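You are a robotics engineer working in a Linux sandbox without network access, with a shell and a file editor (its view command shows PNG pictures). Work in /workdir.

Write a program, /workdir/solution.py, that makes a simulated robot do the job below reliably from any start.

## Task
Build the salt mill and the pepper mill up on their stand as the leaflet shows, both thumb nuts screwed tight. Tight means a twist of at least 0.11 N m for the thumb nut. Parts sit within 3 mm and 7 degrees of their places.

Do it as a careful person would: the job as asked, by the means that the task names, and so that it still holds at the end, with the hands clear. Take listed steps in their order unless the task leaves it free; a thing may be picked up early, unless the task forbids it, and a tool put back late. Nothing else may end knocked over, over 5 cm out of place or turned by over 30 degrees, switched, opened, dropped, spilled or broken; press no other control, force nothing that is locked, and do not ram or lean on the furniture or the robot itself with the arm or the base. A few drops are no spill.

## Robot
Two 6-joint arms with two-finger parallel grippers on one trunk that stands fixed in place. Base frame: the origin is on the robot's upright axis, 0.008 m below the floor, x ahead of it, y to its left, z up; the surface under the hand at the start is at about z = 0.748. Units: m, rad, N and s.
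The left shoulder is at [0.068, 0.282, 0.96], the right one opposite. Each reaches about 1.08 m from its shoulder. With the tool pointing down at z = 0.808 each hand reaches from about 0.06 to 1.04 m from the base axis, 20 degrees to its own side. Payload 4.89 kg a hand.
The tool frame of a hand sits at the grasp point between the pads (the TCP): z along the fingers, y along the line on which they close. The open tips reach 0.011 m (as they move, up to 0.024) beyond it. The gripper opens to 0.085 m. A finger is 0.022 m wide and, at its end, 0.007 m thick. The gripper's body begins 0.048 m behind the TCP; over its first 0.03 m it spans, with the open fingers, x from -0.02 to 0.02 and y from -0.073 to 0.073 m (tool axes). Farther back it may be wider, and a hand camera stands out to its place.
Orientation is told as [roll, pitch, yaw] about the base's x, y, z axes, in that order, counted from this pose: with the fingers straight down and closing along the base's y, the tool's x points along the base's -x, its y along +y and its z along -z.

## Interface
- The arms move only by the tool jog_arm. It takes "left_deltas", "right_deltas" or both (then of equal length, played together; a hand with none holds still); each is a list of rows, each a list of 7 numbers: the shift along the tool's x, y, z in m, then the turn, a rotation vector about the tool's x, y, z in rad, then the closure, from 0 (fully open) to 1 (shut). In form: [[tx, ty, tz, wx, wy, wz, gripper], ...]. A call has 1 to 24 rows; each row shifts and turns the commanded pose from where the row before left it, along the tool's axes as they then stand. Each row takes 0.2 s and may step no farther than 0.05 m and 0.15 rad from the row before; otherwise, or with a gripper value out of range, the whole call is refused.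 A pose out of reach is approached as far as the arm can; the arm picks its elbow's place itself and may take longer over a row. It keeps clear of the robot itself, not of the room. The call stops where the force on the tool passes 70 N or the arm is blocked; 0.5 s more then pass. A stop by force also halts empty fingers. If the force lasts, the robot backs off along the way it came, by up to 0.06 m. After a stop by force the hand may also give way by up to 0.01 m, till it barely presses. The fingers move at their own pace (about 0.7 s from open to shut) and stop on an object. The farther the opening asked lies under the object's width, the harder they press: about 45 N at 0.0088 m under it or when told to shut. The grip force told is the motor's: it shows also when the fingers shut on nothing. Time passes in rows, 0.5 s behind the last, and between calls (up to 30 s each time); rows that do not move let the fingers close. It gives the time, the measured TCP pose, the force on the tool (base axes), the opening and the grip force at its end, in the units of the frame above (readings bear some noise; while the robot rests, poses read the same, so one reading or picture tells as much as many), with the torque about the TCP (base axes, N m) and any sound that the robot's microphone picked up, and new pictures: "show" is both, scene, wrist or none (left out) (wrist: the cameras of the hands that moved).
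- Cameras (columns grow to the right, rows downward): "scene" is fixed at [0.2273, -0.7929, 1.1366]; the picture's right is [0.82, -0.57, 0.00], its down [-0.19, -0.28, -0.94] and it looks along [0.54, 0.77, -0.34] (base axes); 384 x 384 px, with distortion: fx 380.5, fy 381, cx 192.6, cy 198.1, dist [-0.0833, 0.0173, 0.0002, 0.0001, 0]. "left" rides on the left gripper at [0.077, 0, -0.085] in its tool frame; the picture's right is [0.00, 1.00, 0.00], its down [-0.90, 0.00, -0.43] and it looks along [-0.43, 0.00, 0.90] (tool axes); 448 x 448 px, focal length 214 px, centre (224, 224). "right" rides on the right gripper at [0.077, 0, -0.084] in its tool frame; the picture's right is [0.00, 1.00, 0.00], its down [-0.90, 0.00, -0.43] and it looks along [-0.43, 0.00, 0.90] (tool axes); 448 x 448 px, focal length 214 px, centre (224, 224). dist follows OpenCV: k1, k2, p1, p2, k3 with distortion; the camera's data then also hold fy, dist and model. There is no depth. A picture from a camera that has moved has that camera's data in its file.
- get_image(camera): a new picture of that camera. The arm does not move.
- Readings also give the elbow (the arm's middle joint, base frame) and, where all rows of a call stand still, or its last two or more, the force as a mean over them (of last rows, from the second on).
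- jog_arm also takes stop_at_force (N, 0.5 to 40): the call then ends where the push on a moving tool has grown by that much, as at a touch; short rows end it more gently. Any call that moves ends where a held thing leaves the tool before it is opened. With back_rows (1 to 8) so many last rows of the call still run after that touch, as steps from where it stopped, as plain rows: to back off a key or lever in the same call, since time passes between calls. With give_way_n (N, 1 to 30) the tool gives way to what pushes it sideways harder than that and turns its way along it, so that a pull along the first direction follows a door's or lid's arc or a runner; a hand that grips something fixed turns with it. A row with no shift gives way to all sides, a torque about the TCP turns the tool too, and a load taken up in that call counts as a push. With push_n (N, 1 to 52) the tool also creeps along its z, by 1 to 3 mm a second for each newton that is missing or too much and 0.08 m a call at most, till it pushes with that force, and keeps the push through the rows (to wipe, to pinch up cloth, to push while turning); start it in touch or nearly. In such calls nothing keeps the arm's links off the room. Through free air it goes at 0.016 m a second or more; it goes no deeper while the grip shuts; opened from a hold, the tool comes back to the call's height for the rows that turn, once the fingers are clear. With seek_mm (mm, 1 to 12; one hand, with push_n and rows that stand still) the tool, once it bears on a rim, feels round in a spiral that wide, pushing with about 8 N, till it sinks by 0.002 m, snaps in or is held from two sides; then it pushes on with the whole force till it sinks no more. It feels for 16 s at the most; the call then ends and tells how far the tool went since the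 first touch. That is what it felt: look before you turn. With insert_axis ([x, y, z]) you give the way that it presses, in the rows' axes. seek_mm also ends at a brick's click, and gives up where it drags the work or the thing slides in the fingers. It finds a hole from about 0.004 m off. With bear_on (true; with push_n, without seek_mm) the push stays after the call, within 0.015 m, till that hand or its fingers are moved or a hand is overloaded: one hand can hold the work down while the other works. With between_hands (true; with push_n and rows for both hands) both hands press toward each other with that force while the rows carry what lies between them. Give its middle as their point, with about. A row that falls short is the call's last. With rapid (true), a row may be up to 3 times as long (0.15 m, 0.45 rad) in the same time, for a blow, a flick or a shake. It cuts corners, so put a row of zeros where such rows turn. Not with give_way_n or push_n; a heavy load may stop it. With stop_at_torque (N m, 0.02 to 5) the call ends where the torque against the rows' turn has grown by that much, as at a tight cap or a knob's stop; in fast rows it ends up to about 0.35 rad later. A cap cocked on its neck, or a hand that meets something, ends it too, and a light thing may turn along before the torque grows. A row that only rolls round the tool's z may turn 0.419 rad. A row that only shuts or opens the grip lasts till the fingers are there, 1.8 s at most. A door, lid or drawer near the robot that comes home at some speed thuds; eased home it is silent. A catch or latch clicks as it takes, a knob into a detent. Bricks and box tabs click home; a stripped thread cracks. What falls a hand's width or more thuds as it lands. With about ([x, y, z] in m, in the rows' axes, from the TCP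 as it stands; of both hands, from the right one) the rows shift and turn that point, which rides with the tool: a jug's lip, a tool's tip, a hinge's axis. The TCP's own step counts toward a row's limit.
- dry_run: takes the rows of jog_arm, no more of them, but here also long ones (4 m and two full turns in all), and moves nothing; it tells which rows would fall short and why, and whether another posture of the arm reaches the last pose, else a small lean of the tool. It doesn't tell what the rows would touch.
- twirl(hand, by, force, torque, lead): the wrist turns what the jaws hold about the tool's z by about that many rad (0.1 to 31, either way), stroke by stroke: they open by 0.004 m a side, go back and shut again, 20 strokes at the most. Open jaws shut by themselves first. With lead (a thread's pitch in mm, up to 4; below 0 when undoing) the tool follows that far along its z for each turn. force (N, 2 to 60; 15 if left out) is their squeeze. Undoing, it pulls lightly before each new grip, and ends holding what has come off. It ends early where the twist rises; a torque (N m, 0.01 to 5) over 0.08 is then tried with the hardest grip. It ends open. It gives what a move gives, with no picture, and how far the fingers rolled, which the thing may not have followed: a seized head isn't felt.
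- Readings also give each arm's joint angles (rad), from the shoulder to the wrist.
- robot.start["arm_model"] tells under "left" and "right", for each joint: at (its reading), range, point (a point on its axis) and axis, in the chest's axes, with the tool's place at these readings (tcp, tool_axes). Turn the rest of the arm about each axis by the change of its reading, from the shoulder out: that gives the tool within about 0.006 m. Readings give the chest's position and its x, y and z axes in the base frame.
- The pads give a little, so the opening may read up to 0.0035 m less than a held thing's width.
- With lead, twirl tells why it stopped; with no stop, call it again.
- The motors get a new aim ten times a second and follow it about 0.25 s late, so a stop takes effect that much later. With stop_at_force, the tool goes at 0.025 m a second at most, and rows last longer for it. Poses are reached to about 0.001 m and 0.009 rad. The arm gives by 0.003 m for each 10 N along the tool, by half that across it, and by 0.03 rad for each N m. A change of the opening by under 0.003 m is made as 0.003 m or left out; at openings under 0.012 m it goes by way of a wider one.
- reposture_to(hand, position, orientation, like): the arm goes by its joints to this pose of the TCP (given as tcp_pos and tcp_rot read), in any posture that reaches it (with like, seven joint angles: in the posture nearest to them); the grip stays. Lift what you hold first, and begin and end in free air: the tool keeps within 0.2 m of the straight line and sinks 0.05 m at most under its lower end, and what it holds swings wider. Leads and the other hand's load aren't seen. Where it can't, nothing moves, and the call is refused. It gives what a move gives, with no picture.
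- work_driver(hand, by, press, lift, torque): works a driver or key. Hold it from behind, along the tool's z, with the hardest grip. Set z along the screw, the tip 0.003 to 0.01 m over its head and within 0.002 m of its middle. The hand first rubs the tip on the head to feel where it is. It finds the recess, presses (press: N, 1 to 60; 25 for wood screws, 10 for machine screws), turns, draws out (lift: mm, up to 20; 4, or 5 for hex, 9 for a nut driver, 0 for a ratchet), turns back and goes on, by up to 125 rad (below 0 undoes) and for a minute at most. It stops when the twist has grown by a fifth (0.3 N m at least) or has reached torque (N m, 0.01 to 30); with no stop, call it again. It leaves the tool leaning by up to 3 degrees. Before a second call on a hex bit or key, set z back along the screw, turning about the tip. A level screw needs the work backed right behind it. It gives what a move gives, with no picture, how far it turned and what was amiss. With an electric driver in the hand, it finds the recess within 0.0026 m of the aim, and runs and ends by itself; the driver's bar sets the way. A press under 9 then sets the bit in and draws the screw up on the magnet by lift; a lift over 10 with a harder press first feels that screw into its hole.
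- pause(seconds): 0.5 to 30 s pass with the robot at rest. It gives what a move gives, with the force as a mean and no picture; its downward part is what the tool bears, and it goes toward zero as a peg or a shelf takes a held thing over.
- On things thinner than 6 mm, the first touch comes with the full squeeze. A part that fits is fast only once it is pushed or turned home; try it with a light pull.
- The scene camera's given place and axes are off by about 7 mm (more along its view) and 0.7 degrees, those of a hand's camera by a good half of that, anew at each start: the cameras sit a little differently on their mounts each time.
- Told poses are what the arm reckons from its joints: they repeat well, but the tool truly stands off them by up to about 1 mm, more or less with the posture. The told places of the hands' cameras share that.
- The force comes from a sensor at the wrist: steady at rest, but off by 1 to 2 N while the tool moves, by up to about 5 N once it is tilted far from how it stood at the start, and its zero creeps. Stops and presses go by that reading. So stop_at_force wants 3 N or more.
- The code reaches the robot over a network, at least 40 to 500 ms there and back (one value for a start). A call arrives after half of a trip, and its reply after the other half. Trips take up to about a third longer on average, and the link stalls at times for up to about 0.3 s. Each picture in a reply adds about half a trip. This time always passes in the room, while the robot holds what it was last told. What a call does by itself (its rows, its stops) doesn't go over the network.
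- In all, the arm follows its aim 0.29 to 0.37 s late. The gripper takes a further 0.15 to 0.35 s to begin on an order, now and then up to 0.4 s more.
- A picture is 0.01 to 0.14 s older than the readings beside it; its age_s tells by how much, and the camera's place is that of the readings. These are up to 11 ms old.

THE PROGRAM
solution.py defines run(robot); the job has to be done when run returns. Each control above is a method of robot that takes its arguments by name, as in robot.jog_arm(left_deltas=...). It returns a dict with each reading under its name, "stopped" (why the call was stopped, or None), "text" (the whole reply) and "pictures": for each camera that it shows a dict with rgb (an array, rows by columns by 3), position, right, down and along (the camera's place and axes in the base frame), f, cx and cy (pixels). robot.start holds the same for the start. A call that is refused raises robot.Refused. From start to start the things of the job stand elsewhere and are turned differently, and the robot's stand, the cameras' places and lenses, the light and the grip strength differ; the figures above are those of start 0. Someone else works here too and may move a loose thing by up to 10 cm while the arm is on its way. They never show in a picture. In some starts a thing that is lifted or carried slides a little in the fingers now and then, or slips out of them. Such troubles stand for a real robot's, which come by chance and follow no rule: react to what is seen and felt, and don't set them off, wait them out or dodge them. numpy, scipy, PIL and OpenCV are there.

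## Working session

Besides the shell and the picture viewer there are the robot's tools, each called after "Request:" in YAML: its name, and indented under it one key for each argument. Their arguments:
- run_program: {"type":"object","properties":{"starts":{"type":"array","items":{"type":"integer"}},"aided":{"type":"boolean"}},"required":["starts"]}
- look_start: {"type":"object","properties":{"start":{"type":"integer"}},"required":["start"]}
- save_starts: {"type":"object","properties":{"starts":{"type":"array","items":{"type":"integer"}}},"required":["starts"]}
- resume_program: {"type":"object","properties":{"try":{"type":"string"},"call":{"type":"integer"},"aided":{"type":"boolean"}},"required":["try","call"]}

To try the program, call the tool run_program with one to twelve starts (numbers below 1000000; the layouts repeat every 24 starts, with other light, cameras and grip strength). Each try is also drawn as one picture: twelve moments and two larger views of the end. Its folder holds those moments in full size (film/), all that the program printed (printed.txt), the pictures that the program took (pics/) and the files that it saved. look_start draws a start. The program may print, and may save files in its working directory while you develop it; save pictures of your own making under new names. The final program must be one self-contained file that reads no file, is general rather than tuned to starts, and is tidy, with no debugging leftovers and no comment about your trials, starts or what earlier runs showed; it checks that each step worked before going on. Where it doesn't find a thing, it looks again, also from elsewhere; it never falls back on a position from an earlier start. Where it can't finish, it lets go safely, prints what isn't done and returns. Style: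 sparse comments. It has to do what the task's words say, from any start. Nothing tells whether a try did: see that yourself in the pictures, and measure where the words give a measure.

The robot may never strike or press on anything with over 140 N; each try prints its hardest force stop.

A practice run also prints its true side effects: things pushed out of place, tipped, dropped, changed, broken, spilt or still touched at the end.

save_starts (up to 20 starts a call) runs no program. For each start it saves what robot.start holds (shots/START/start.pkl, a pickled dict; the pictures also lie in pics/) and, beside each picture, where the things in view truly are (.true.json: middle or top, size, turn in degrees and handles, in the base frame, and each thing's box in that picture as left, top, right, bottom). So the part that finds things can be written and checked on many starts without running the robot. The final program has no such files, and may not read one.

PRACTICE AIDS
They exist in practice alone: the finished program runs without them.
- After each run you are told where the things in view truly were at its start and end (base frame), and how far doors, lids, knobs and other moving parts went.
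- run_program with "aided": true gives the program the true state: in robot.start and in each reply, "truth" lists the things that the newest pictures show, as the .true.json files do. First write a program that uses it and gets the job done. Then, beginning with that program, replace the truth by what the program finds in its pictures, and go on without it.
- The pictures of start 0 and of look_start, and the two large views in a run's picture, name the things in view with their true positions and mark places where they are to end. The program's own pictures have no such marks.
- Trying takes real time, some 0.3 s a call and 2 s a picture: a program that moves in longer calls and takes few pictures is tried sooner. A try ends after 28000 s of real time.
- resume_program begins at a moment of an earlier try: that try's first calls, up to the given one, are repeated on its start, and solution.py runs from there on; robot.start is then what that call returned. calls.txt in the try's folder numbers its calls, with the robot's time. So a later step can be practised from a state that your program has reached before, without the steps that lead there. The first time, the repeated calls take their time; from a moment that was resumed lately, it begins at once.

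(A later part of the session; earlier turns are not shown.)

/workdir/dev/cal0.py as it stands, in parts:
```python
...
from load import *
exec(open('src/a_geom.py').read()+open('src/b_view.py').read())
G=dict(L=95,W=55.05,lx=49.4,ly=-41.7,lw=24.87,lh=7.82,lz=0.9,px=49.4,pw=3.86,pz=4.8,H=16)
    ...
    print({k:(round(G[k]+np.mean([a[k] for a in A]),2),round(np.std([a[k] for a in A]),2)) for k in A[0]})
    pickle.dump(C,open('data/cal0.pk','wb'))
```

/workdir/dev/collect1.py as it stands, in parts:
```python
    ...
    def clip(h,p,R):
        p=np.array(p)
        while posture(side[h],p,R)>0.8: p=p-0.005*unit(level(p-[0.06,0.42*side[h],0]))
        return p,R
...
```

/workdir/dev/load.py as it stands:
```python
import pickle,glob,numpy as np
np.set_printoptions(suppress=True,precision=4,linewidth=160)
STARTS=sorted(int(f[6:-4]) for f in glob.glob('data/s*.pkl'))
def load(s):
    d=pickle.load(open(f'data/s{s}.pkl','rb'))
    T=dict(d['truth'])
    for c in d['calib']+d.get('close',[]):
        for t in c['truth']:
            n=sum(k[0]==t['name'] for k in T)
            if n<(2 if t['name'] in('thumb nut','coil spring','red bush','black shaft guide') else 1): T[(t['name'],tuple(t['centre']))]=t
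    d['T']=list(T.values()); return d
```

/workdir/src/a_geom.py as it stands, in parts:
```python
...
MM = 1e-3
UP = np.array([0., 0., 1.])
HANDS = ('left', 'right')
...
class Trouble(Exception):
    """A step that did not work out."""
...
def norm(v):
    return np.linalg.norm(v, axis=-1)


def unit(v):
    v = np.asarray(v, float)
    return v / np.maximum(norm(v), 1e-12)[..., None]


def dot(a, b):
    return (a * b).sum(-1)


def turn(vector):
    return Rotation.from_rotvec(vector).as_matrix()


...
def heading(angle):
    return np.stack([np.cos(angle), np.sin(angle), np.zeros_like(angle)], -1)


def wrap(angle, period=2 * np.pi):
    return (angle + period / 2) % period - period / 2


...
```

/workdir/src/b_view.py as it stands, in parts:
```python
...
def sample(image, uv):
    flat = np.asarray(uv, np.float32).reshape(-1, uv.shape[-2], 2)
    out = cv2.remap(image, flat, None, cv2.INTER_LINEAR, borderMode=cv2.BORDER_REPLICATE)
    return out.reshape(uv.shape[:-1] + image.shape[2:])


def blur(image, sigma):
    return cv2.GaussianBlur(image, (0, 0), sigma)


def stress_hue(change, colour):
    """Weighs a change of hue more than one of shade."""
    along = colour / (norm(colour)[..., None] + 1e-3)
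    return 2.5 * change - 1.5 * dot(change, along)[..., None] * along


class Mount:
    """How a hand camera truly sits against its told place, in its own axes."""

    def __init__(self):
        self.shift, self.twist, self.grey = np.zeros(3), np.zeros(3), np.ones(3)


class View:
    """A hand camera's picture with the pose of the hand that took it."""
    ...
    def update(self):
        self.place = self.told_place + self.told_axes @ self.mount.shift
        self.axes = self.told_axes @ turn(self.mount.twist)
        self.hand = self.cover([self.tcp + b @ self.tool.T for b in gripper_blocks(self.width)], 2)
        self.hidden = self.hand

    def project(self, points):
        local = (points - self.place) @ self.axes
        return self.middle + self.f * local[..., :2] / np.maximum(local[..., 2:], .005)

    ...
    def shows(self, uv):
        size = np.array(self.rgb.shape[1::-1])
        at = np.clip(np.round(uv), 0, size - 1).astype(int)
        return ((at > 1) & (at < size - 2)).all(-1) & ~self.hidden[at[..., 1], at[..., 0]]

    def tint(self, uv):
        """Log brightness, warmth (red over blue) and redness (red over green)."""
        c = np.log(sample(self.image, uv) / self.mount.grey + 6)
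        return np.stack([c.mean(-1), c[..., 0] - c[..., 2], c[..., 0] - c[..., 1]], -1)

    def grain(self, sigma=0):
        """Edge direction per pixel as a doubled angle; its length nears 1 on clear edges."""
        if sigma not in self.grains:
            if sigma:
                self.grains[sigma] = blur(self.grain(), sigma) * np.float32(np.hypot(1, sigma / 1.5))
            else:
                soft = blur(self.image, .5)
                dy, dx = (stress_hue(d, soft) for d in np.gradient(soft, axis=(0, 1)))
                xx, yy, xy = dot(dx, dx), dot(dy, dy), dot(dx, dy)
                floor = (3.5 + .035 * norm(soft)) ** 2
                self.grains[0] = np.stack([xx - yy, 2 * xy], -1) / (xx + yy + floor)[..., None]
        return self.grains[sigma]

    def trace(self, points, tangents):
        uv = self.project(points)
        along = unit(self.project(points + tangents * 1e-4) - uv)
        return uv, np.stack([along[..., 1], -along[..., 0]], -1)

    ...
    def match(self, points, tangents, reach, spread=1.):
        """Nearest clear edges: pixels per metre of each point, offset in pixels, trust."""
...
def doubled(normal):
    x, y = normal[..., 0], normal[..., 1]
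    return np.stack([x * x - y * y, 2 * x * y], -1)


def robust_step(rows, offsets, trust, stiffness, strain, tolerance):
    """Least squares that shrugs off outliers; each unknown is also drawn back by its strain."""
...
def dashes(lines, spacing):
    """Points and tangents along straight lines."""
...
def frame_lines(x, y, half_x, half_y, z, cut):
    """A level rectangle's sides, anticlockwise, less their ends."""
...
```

View /workdir/m.png

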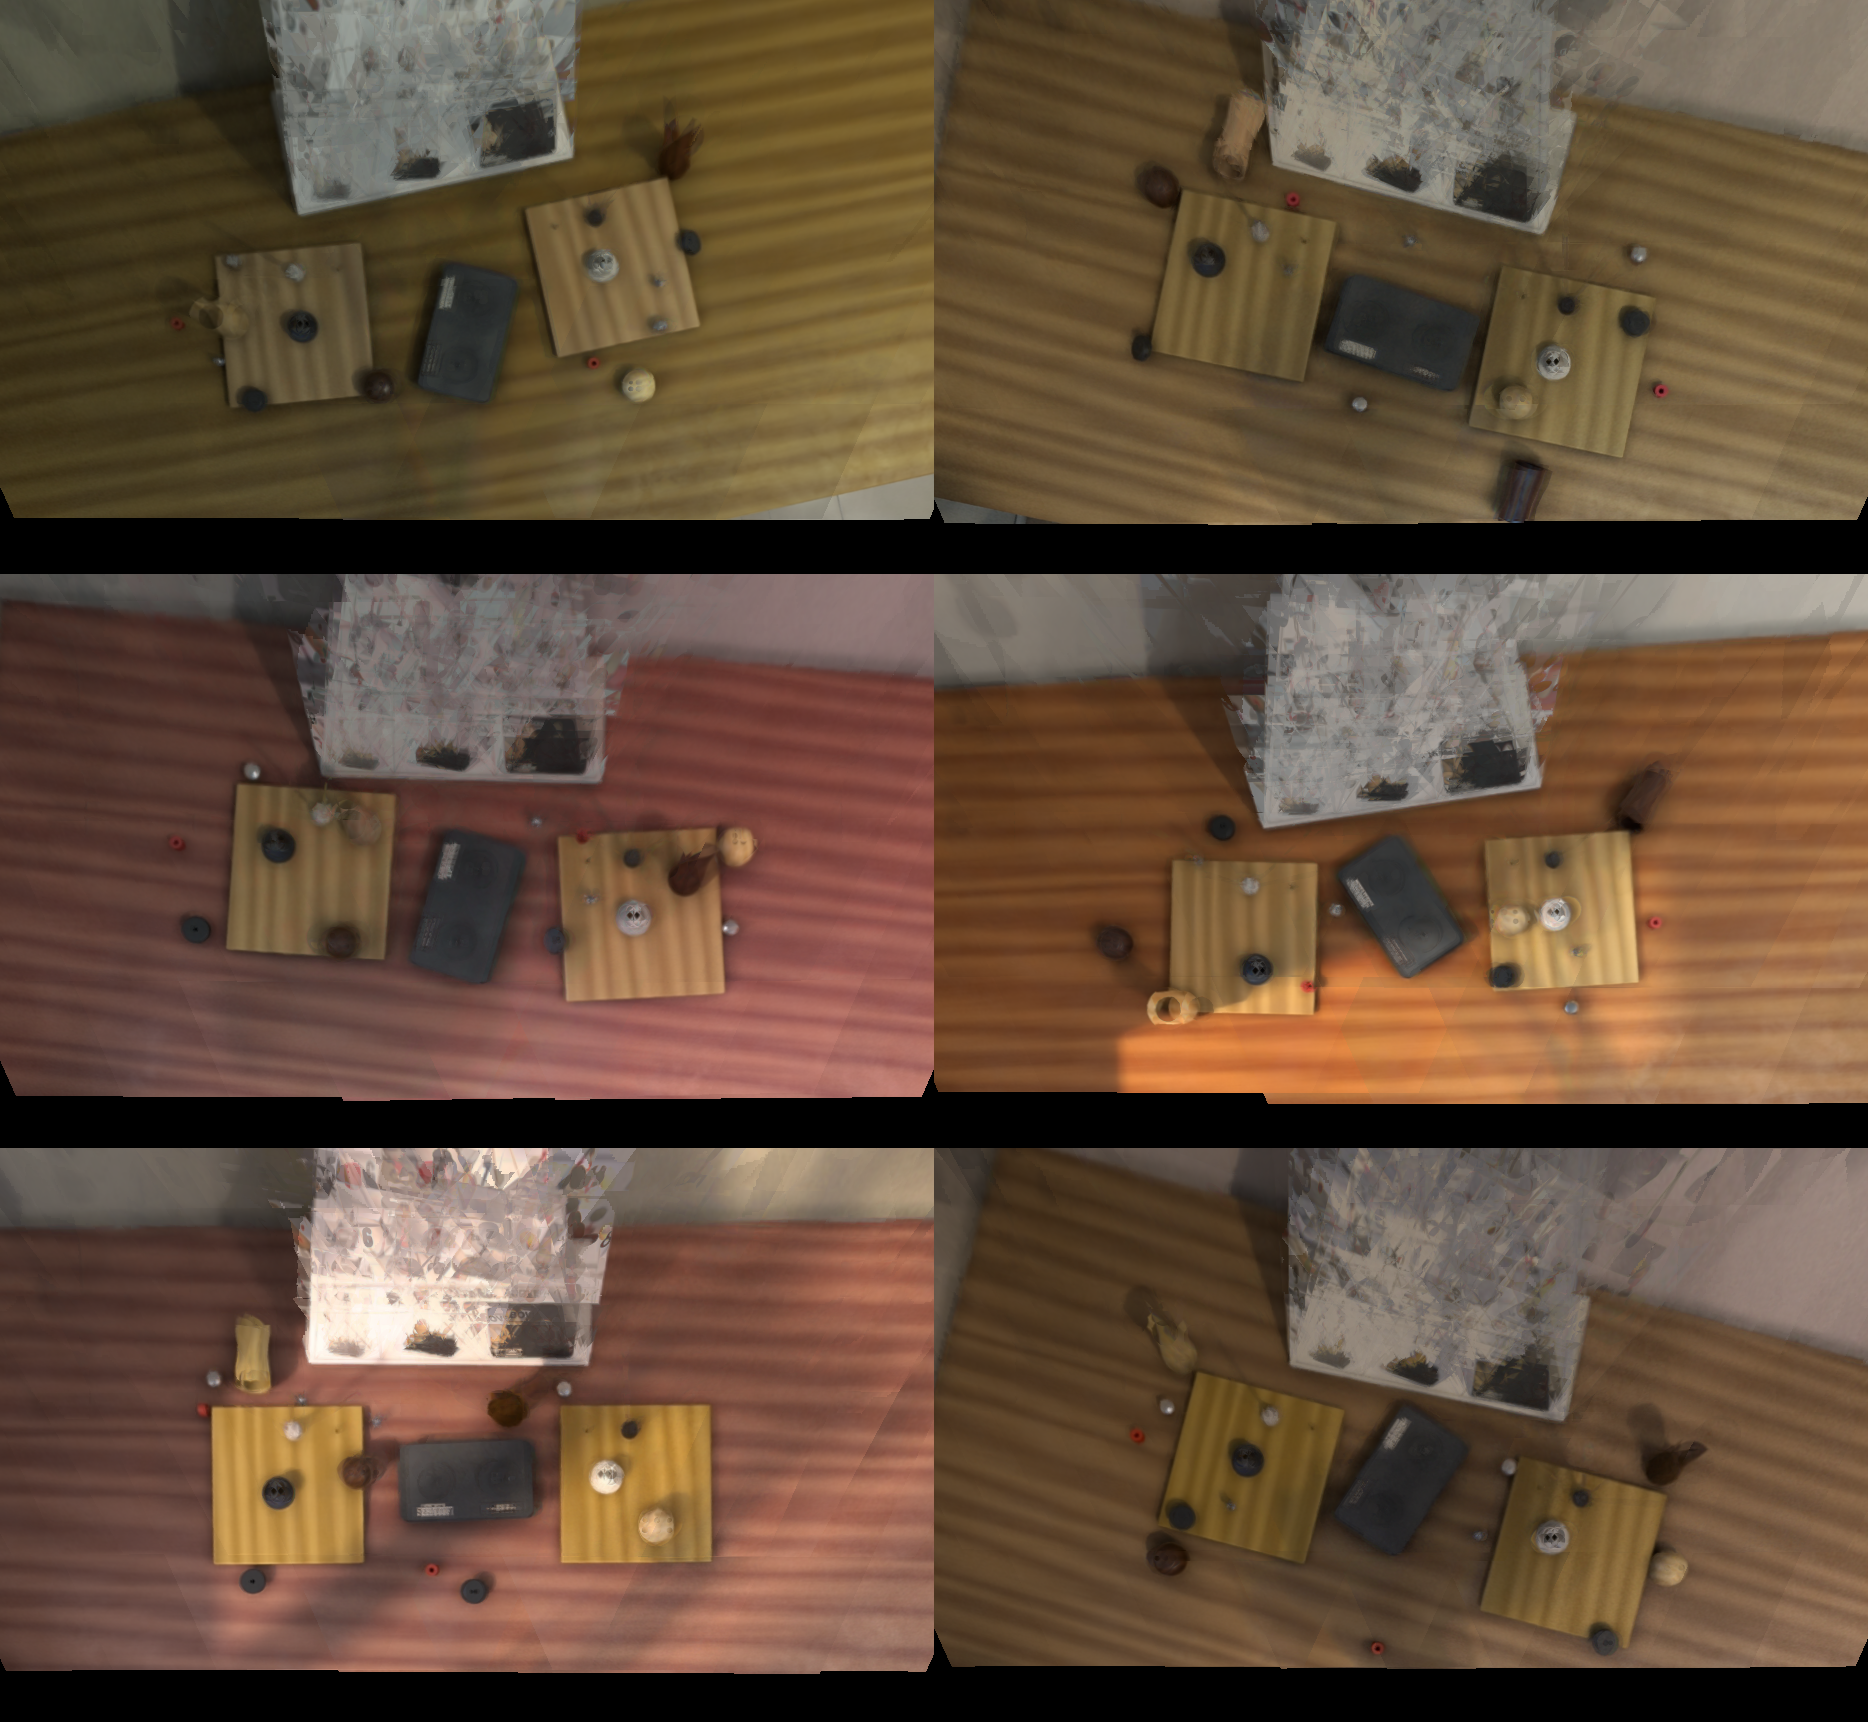

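```bash
cd /workdir; python3 - <<'E'
s=open('src/b_view.py').read()
old=s[s.index("                soft = blur(self.image, .5)"):s.index("        return self.grains[sigma]")]
s=s.replace(old,"                self.grains[0] = grain_of(*slopes(blur(self.image, .5)))\n")
s=s.replace('''class Mount:''','''def slopes(image):
    """Colour gradients along columns and rows, in units of a barely clear edge."""
    floor = 3.5 + .035 * norm(image)[..., None]
    return [stress_hue(d, image) / floor for d in np.gradient(image, axis=(1, 0))]


def grain_of(dx, dy):
    """Edge direction per pixel as a doubled angle; its length nears 1 on clear edges."""
    xx, yy = dot(dx, dx), dot(dy, dy)
    return np.stack([xx - yy, 2 * dot(dx, dy)], -1) / (xx + yy + 1)[..., None]


def tint_of(colour):
    """Log brightness, warmth (red over blue) and redness (red over green)."""
    c = np.log(colour + 6)
    return np.stack([c.mean(-1), c[..., 0] - c[..., 2], c[..., 0] - c[..., 1]], -1)


class Mount:''')
s=s.replace('''        """Log brightness, warmth (red over blue) and redness (red over green)."""
        c = np.log(sample(self.image, uv) / self.mount.grey + 6)
        return np.stack([c.mean(-1), c[..., 0] - c[..., 2], c[..., 0] - c[..., 1]], -1)
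''','''        return tint_of(sample(self.image, uv))
''').replace('''    def grain(self, sigma=0):
        """Edge direction per pixel as a doubled angle; its length nears 1 on clear edges."""
''','''    def grain(self, sigma=0):
''').replace("np.zeros(3), np.zeros(3), np.ones(3)","np.zeros(3), np.zeros(3), np.zeros(3)")
open('src/b_view.py','w').write(s)
E
cat > src/c_room.py <<'E'
# ---------------------------------------------------------------- stand, boards, leaflet

TABLE_GUESS = .745
PEG_OFFSET, PEG_TOP, SEAT, STAND_TOP, BOARD_TOP = (v * MM for v in (49.4, 25.2, 18.4, 20.2, 11.4))
BOARD_HALF = np.array([109.5, 114.]) * MM
LEAFLET_SIZE, LEAFLET_SLANT = (.42, .297), 1.05

FINGER_EDGES = dashes([[(a[0] * MM, side * a[1] * MM, a[2] * MM) for a in line] for side in (-1, 1) for line in (
    [(-11, 43.1, -23), (-11, 43.1, 4)], [(11, 43.3, -23), (11, 43.3, 4)],
    [(-5, 43.2, 11), (5, 43.2, 11)], [(9.8, 44.3, 9.3), (9.8, 47.7, 9.3)],
    [(8, 54.6, -22), (8, 54.6, -5)], [(19, 21, -59), (19, 30, -48.6)],
    [(13, 8, -50.2), (13, 13, -50.2)], [(13, 1, -52), (13, 6, -50.5)])], 1.5 * MM)
STAND_RIM = dashes(np.array(frame_lines(0, 0, 95, 55.05, 0, 15)) * MM, 6 * MM)
STAND_FOOT = dashes(np.array(frame_lines(0, 0, 95, 55.05, -16, 15)) * MM, 12 * MM)
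STAND_MARKS = dashes(np.vstack([frame_lines(x, *rest) for x in (-49.4, 49.4) for rest in (
    (-41.7, 24.9, 7.8, .9, 2), (0, 3.87, 3.87, 4.8, 1.3))]) * MM, 3.4 * MM)


class Slab:
    """A box that stands on the table, given by the middle of its top."""

    def __init__(self, top, yaw, half, scale=1.):
        self.top, self.yaw, self.half, self.scale = np.array(top, float), yaw, np.array(half), scale

    def to_base(self, points):
        return self.top + self.scale * np.asarray(points) @ turn(UP * self.yaw).T

    def distance(self, points):
        beyond = (points - self.top) @ turn(UP * self.yaw)
        beyond[..., :2] = np.abs(beyond[..., :2]) - self.half * self.scale
        return norm(np.maximum(beyond, 0)) + np.minimum(beyond.max(-1), 0)

    def placed(self, edges, eye=None, facing=0):
        """Edges in the base frame; with facing, only sides turned to (1) or from (-1) the eye."""
        points, tangents = self.to_base(edges[0]), edges[1] @ turn(UP * self.yaw).T
        if not facing:
            return points, tangents
        keep = facing * dot(np.cross(tangents, UP), unit(eye - points)) > .03
        return points[keep], tangents[keep]

    def edges(self, eye, fine):
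        return self.placed(dashes(frame_lines(0, 0, *self.half, -MM, .01), .008), eye, -1)

    def settle(self, views, reaches):
        for reach in reaches:
            found = []
            for view in views:
                points, tangents = self.edges(view.place, reach < 5)
                slope, offset, trust = view.match(points, tangents, reach)
                found.append(np.c_[slope[:, :2], dot(slope, np.cross(UP, points - self.top)), offset, trust])
            found = np.vstack(found)
            step = robust_step(found[:, :3], found[:, 3], found[:, 4], [100, 100, 10], 0, reach / 3)
            self.top[:2] += step[:2]
            self.yaw += step[2]

    def agreement(self, views):
        fit, seen = np.hstack([v.agreement(*self.edges(v.place, True)) for v in views])
        return (fit * seen).sum() / max(seen.sum(), 25)


class Stand(Slab):
    def __init__(self, top, yaw, scale):
        super().__init__(top, yaw, (.095, .055), scale)

    def edges(self, eye, fine):
        sets = [self.placed(STAND_RIM, eye, -1), self.placed(STAND_FOOT, eye, 1)]
        return tuple(map(np.vstack, zip(*sets + [self.placed(STAND_MARKS)] * fine)))

    def seat(self, mill):
        return self.to_base([PEG_OFFSET * (-1 if mill == 'salt' else 1), 0, SEAT - STAND_TOP])


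class Leaflet(Slab):
    """The leaning leaflet and the room behind it, given by the middle of its foot."""

    def __init__(self, foot, yaw):
        super().__init__(foot, yaw, (LEAFLET_SIZE[0] / 2, 0))
        self.rise = np.array([0, np.cos(LEAFLET_SLANT), np.sin(LEAFLET_SLANT)])

    def edges(self, eye, fine):
        end, side = np.array([self.half[0], 0, 0]), self.rise * LEAFLET_SIZE[1]
        return self.placed(dashes([(-end, end), (end, end + side), (-end, side - end)], .008))

    def distance(self, points):
        local = (points - self.top) @ turn(UP * self.yaw)
        beside = np.abs(local[..., 0]) - self.half[0]
        before = np.maximum(local @ [0, -self.rise[2], self.rise[1]],
                            local[..., 2] - self.rise[2] * LEAFLET_SIZE[1])
        return np.maximum(beside, before) - .004


class Plan:
    """The pictures laid over each other on a level plane; columns run along x, rows along y."""

    def __init__(self, views, height, step):
        self.origin, self.step = np.array([.3, -.8, height]), step
        self.size = round(1.05 / step), round(1.7 / step)
        self.views = views

    def layers(self):
        for view in self.views:
            lens = np.array([[view.f, 0, view.middle[0]], [0, view.f, view.middle[1]], [0, 0, 1]])
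            warp = lens @ view.axes.T @ np.c_[np.eye(3)[:, :2] * self.step, self.origin - view.place]
            flags = cv2.INTER_LINEAR | cv2.WARP_INVERSE_MAP
            seen = cv2.warpPerspective(np.float32(~view.hidden), warp, self.size, flags=flags) > .99
            away = self.points() - view.place
            seen &= (away @ view.axes[:, 2] > .02) & (norm(away) < -2 * away[..., 2])
            yield view, cv2.warpPerspective(view.image, warp, self.size, flags=flags), seen

    def points(self):
        rows, columns = np.mgrid[:self.size[1], :self.size[0]]
        return self.origin + self.step * np.stack([columns, rows, 0 * rows], -1)

    def greyness(self):
        """Near 0 on wood, near 1 on colourless things."""
        total, count = 0, 1e-3
        for view, image, seen in self.layers():
            if seen.any():
                warmth = tint_of(image)[..., 1]
                wood = np.percentile(warmth[seen], 70)
                grey = min(np.median(tint_of(view.image[view.hand])[:, 1]), wood - .3)
                total, count = total + seen * np.clip((wood - warmth) / (wood - grey), 0, 1), count + seen
        return np.float32(total / count)

    def grain(self):
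        total, count = 0, .5
        for _, image, seen in self.layers():
            seen = ndimage.binary_erosion(seen)[..., None]
            total, count = total + seen * np.array(slopes(image)), count + seen
        return np.float32(grain_of(*(total / count)))

    def stencil(self, yaw, radius):
        """Coordinates of a filter's cells along and across the heading yaw."""
        n = round(radius / self.step)
        y, x = np.mgrid[-n:n + 1, -n:n + 1] * self.step
        return x * np.cos(yaw) + y * np.sin(yaw), y * np.cos(yaw) - x * np.sin(yaw)

    def peaks(self, response, yaws, count=1, apart=.2):
        """The places and yaws where response(yaw) is highest."""
        stack = np.array([response(yaw) for yaw in yaws])
        best, points, found = stack.max(0), self.points(), []
        for _ in range(count):
            at = np.unravel_index(best.argmax(), best.shape)
            found.append((best[at], points[at], yaws[stack[(slice(None), *at)].argmax()]))
            best[norm(points - points[at]) < apart] = -1
        return found


def filtered(image, *masks):
    """The mean under the first mask less the mean of the means under the others."""
    kernel = masks[0] / masks[0].sum() - sum(m / m.sum() for m in masks[1:]) / max(len(masks) - 1, 1)
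    return cv2.filter2D(image, -1, np.float32(kernel), borderType=cv2.BORDER_CONSTANT)


def spot_stand(views, height, scale):
    plan = Plan(views, height, .004)
    grey = plan.greyness()

    def response(yaw):
        u, v = plan.stencil(yaw, .15)
        beyond = np.maximum(abs(u) - .095 * scale, abs(v) - .055 * scale)
        return filtered(grey, beyond < 0, (beyond > 0) & (beyond < .02))

    score, top, yaw = plan.peaks(response, np.arange(0, np.pi, .06))[0]
    if score < .5:
        return None
    stand = Stand(top, yaw, scale)
    label = np.array([(x, y, 0) for x in np.linspace(-.07, -.03, 6) for y in (-.047, -.042, -.037)])
    votes = 0
    for view in views:
        uv = view.project(stand.to_base(np.array([label, -label])))
        if view.shows(uv).all():
            votes += view.tint(uv)[..., 0].mean(1) @ [1, -1]
    stand.yaw += np.pi * (votes < 0)
    return stand if votes else None


def spot_boards(views, table, scale):
    plan = Plan(views, table + BOARD_TOP * scale, .003)
    grain, half = blur(plan.grain(), .7), BOARD_HALF * scale

    def response(yaw):
        u, v = np.abs(plan.stencil(yaw, .19))
        along = np.float32(grain @ [np.cos(2 * yaw), np.sin(2 * yaw)])
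        return filtered(along, (abs(u - half[0]) < .002) & (v < half[1]),
                        (abs(v - half[1]) < .002) & (u < half[0])) / 2

    boards = [Slab(top, yaw, BOARD_HALF, scale)
              for score, top, yaw in plan.peaks(response, np.arange(0, np.pi, .025), 2) if score > .2]
    for board in boards:
        board.settle(views, (3, 2, 2))
    return boards


def spot_backdrop(views, table):
    """The leaflet, and the wall behind it as a point and an outward normal."""
    plan = Plan(views, table, .004)
    grey, half = plan.greyness(), LEAFLET_SIZE[0] / 2
    yaws = np.arange(-.7, .7, .025) - np.pi / 2

    def foot(yaw):
        u, v = plan.stencil(yaw, .27)
        row = (v > 0) & (v < .024)
        return filtered(grey, row & (abs(u) < half), row & (abs(abs(u) - half - .02) < .02),
                        (v < 0) & (v > -.016) & (abs(u) < half))

    score, middle, yaw = plan.peaks(foot, yaws)[0]
    if score < .4:
        raise Trouble('the leaflet was not found')
    leaflet = Leaflet(middle, yaw)
    leaflet.settle(views, (8, 5, 3, 3))
    points = plan.points()[::2, ::2] - middle
    aside = np.abs(np.abs(points @ heading(yaw)) - .45) < .15
    best = 0, middle + .2 * heading(yaw + np.pi / 2), heading(yaw - np.pi / 2)
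    for normal in heading(yaws - np.pi / 2):
        band = np.clip(-points[aside] @ normal / .01, 0, 40).astype(int)
        mean = np.bincount(band, grey[::2, ::2][aside], 41) / np.maximum(np.bincount(band, minlength=41), 1)
        rise = mean[10:40] - mean[8:38]
        if rise.max() > best[0]:
            best = rise.max(), middle - normal * .01 * (9 + rise.argmax()), normal
    return leaflet, best[1:]


def align_to_fingers(views):
    """Finds roughly where a camera sits from how it sees its own open fingers."""
    view, mount = views[0], views[0].mount
    points, tangents = view.tcp + FINGER_EDGES[0] @ view.tool.T, FINGER_EDGES[1] @ view.tool.T
    wanted = doubled(view.trace(points, tangents)[1])
    grain = grain_of(*slopes(np.mean([v.image for v in views], 0)))
    shift = np.zeros(3)
    for step, span, sigma in ((1.2 * MM, 14, 2.5), (.4 * MM, 5, 1)):
        shifts = shift + step * np.mgrid[(slice(-span, span + 1),) * 3].reshape(3, -1).T
        seen = sample(blur(grain, sigma), view.project(points - (shifts @ view.axes.T)[:, None]))
        shift = shifts[dot(seen, wanted).sum(1).argmax()]
    mount.shift = mount.shift + shift
    for view in views:
        view.update()


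def calibrate(views, stand, reaches):
    """Fits the stand's pose and size and the cameras' mounts to pictures taken with open fingers."""
    mounts = list(dict.fromkeys(v.mount for v in views))
    stiffness = np.r_[[1] * 5, ([100] * 3 + [100] * 3 + [1400] * 3) * len(mounts)]
    drift = np.zeros((len(mounts), 3))
    for reach in reaches:
        found = []
        for view in views:
            k = mounts.index(view.mount)
            points, tangents = stand.edges(view.place, reach < 5)
            fingers = view.tcp + FINGER_EDGES[0] @ view.tool.T, FINGER_EDGES[1] @ view.tool.T
            on_stand = view.match(points - drift[k], tangents, reach)
            view.hidden = np.zeros_like(view.hand)
            for at, (slope, offset, trust), fixed in ((points, on_stand, 1), (fingers[0], view.match(*fingers, 3), 0)):
                rows = np.zeros((len(at), len(stiffness)))
                arm = at - stand.top
                rows[:, :5] = fixed * np.c_[slope, dot(slope, np.cross(UP, arm)), dot(slope, arm)]
                rows[:, 5 + 9 * k:14 + 9 * k] = np.c_[
                    -slope @ view.axes, np.cross(slope, at - view.place) @ view.axes, -fixed * slope]
                found.append(np.c_[rows, offset, trust * (1 if fixed else .3)])
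        found = np.vstack(found)
        strain = np.r_[np.zeros(5), np.ravel([[m.shift, m.twist, d] for m, d in zip(mounts, drift)])]
        step = robust_step(found[:, :-2], found[:, -2], found[:, -1], stiffness, strain, reach / 3)
        stand.top, stand.yaw, stand.scale = stand.top + step[:3], stand.yaw + step[3], stand.scale * (1 + step[4])
        for mount, moved, change in zip(mounts, drift, step[5:].reshape(-1, 3, 3)):
            mount.shift, mount.twist = mount.shift + change[0], mount.twist + change[1]
            moved += change[2]
        for view in views:
            view.update()
    slate = stand.to_base([(x, y, 0) for x in (-.015, 0, .015) for y in (-.03, 0, .03)])
    for mount in mounts:
        seen = [v.tint(v.project(slate))[v.shows(v.project(slate))] for v in views if v.mount is mount]
        mount.grey = np.median(np.vstack(seen), 0)


E
cat > dev/t_room.py <<'E'
import sys,time; sys.path.insert(0,'dev')
from load import *
exec(''.join(open(f'src/{f}.py').read() for f in ('a_geom','b_view','c_room')))
C=pickle.load(open('data/cal0.pk','rb'))
np.set_printoptions(precision=2)
F=[];E=[];ims=[]
for s in STARTS:
    d=load(s); M={h:Mount() for h in HANDS}; t0=time.time()
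    V=[View(c,M[c['hand']],*c['tcp'],c['width']) for c in d['survey']]
    for h in HANDS: align_to_fingers([v for v in V if v.mount is M[h]])
    t1=time.time()
    st=spot_stand(V,TABLE_GUESS+.02,1.05); t2=time.time()
    calibrate(V,st,(12,10,8,6,4,3,2,2)); t3=time.time()
    table=st.top[2]-STAND_TOP*st.scale
    B=spot_boards(V,table,st.scale); t4=time.time(); L,W=spot_backdrop(V,table); t5=time.time()
    if s in C:
        p,y,sc=C[s][1]
        e=np.r_[[np.r_[M[h].shift-C[s][0][h][0],M[h].twist-C[s][0][h][1]] for h in HANDS]]*1e3; E+=list(e)
        print(s,(st.top-p)*1e3,round(wrap(st.yaw-y),4),round(st.scale/sc,4),e.ravel(),round(st.agreement(V),2))
    sh=[t for t in d['T'] if 'burr shaft' in t['name']]
    print('   ',[(round(b.agreement(V),2),[(round(np.degrees(wrap(b.yaw-np.radians(t['yaw']),np.pi)),1),(np.array(t['centre'])-b.top)[:2]@turn(UP*b.yaw)[:2,:2]/st.scale*1e3) for t in sh if norm(t['centre']-b.top)<.15]) for b in B],round(L.agreement(V),2),round(norm(W[0]-L.top),2),round(np.degrees(np.arctan2(-W[1][1],-W[1][0]))))
    o=[]
    for v in V:
        v.hidden=v.hand*False
        g,off,tr=v.match(v.tcp+FINGER_EDGES[0]@v.tool.T,FINGER_EDGES[1]@v.tool.T,3); o.append(off); v.update()
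    F.append(np.median(o,0))
    v=V[12]; im=v.rgb[:,:,::-1].copy()
    for thing in [L,st]+B:
        for uv in v.project(thing.edges(v.place,True)[0]): cv2.circle(im,tuple(np.round(uv).astype(int)),1,(0,255,0))
    im[v.hand,0]=120; ims.append(im)
print(np.diff([t0,t1,t2,t3,t4,t5])); print(np.mean(E,0),np.std(E,0))
F=np.mean(F,0); print(np.c_[FINGER_EDGES[0]*1e3,F][:len(F)//2:4].T, F[len(F)//2::4])
cv2.imwrite('m.png',np.hstack(ims[:4]))
E
export OMP_NUM_THREADS=1; python3 dev/t_room.py | sed 's/np.float64//g;s/array//g'
```

```text
0 [ 2.15  0.55 -0.49] 0.0006 1.0007 [-0.2   0.74 -0.26 -3.98  3.34 -0.19  0.72  0.53  1.1  -3.01 -0.89 -0.38] 0.86
    [((0.75), [((0.0), ([ 10.61, -75.31]))]), ((0.79), [((0.2), ([ -9.35, -74.55]))])] 0.74 0.2 7
1 [ 1.51 -0.05 -0.76] 0.0001 0.9997 [ 0.13  0.73  0.91  0.1   0.09 -0.28 -0.16  0.46  1.07 -2.58 -0.7  -0.17] 0.87
    [((0.77), [((0.0), ([-10.48, -74.6 ]))]), ((0.79), [((0.3), ([  9.65, -74.03]))])] 0.83 0.23 -3
3 [ 2.61  0.33 -0.03] 0.0006 1.0007 [ 0.07  0.68  0.72 -4.74  1.12 -0.35 -0.07  0.87  1.07 -3.3   0.49  0.44] 0.82
    [((0.82), [((0.4), ([ 10.27, -74.88]))]), ((0.82), [((0.1), ([-10.05, -74.66]))])] 0.78 0.21 13
9 [ 0.57  0.23 -0.8 ] 0.0003 1.002 [-0.29  0.26 -0.14  0.22  1.67  0.49 -0.32 -0.16  0.76 -1.92  0.87  1.11] 0.8
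    [((0.83), [((-0.4), ([  9.05, -75.39]))]), ((0.7), [((0.6), ([-10.72, -75.7 ]))])] 0.81 0.21 13
10 [ 1.08 -0.48  0.51] 0.0006 0.9992 [ 0.04  1.16  0.12  0.28 -0.19  0.45 -0.83  0.83  0.34 -1.65 -0.22 -0.22] 0.85
    [((0.78), [((0.1), ([-10.05, -77.08]))]), ((0.71), [((0.5), ([  9.75, -76.23]))])] 0.82 0.21 -7
11 [1.9  0.04 0.27] -0.0011 1.0 [ 0.27  0.84  0.52 -2.79 -2.03 -0.4   0.3   0.64  0.75 -2.19 -0.27  1.19] 0.83
    [((0.72), [((0.2), ([ -8.23, -75.82]))]), ((0.6), [((0.1), ([  9.93, -76.83]))])] 0.77 0.21 -11
12 [ 1.91  0.42 -0.36] -0.0011 1.004 [ 1.19  0.5  -0.14 -2.47 -2.69 -0.44 -0.08  0.55  0.4  -3.54 -0.19  1.04] 0.81
    [((0.73), [((0.1), ([-10.1 , -75.22]))]), ((0.61), [((-0.0), ([  9.74, -75.59]))])] 0.74 0.21 -4
15 [ 1.96  0.62 -1.16] -0.0002 1.0023 [-0.05  0.24  0.2  -3.41  3.45  0.65  0.09  0.14  0.83 -2.73 -0.62  1.25] 0.88
    [((0.79), [((-0.2), ([  9.36, -74.01]))]), ((0.76), [((-0.3), ([-11.39, -74.76]))])] 0.76 0.22 4
16 [2.05 0.16 0.41] 0.0001 1.0015 [ 0.29  0.38  0.88 -3.39 -0.2  -1.29 -0.17  0.15  0.7  -4.81  0.94  0.75] 0.77
    [((0.78), [((0.1), ([ -8.95, -74.79]))]), ((0.76), [((-0.5), ([  9.97, -76.18]))])] 0.8 0.21 -13
19 [2.04 0.8  0.36] -0.0003 1.0003 [ 0.33  0.69  0.06 -3.64  2.05  0.67  0.52  0.74  0.27 -3.48 -0.59 -0.05] 0.82
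    [((0.68), [((0.5), ([  9.77, -74.75]))]), ((0.59), [((0.6), ([-10.37, -75.07]))])] 0.83 0.21 -4
21 [ 0.96  1.2  -0.3 ] 0.0001 0.9995 [ 0.93  1.12  0.4   1.18  1.14  0.65  0.59  0.59  0.74 -1.55  1.54  0.6 ] 0.84
    [((0.83), [((0.4), ([  9.14, -76.81]))]), ((0.81), [((-0.5), ([ -9.95, -77.03]))])] 0.53 0.2 -6
22 [ 1.91  0.69 -0.52] -0.0022 1.0067 [ 1.25  1.5  -0.82 -0.16 -2.42  0.63  0.84  0.5  -0.1  -3.49 -2.01  1.09] 0.77
    [((0.74), [((0.4), ([-10.79, -74.84]))]), ((0.64), [((0.1), ([  9.91, -75.15]))])] 0.78 0.22 -14
[0.62 0.44 0.31 1.58 0.57]
[ 0.22  0.61  0.43 -2.38  0.15  0.3 ] [0.49 0.35 0.48 1.61 1.58 0.65]
[[-11.   -11.   -11.   -11.   -11.    11.    11.    11.    11.    -4.29   1.43   9.8    8.     8.    19.    19.    19.    13.  ]
 [-43.1  -43.1  -43.1  -43.1  -43.1  -43.3  -43.3  -43.3  -43.3  -43.2  -43.2  -46.85 -54.6  -54.6  -21.5  -25.5  -29.5   -1.83]
 [-22.25 -16.25 -10.25  -4.25   1.75 -19.25 -13.25  -7.25  -1.25  11.    11.     9.3  -16.59 -10.41 -58.42 -53.8  -49.18 -51.75]
 [ -1.38  -1.31  -1.26  -1.22  -1.21   0.67   0.59   0.53   0.45  -0.87  -0.91   1.02   0.09   0.07  -0.08  -0.16  -0.42   0.37]] [ 1.53  1.47  1.39  1.3   1.26 -0.57 -0.52 -0.49 -0.43  0.91  0.95 -1.04 -0.07  0.01  0.12  0.2   0.38 -0.33]
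```

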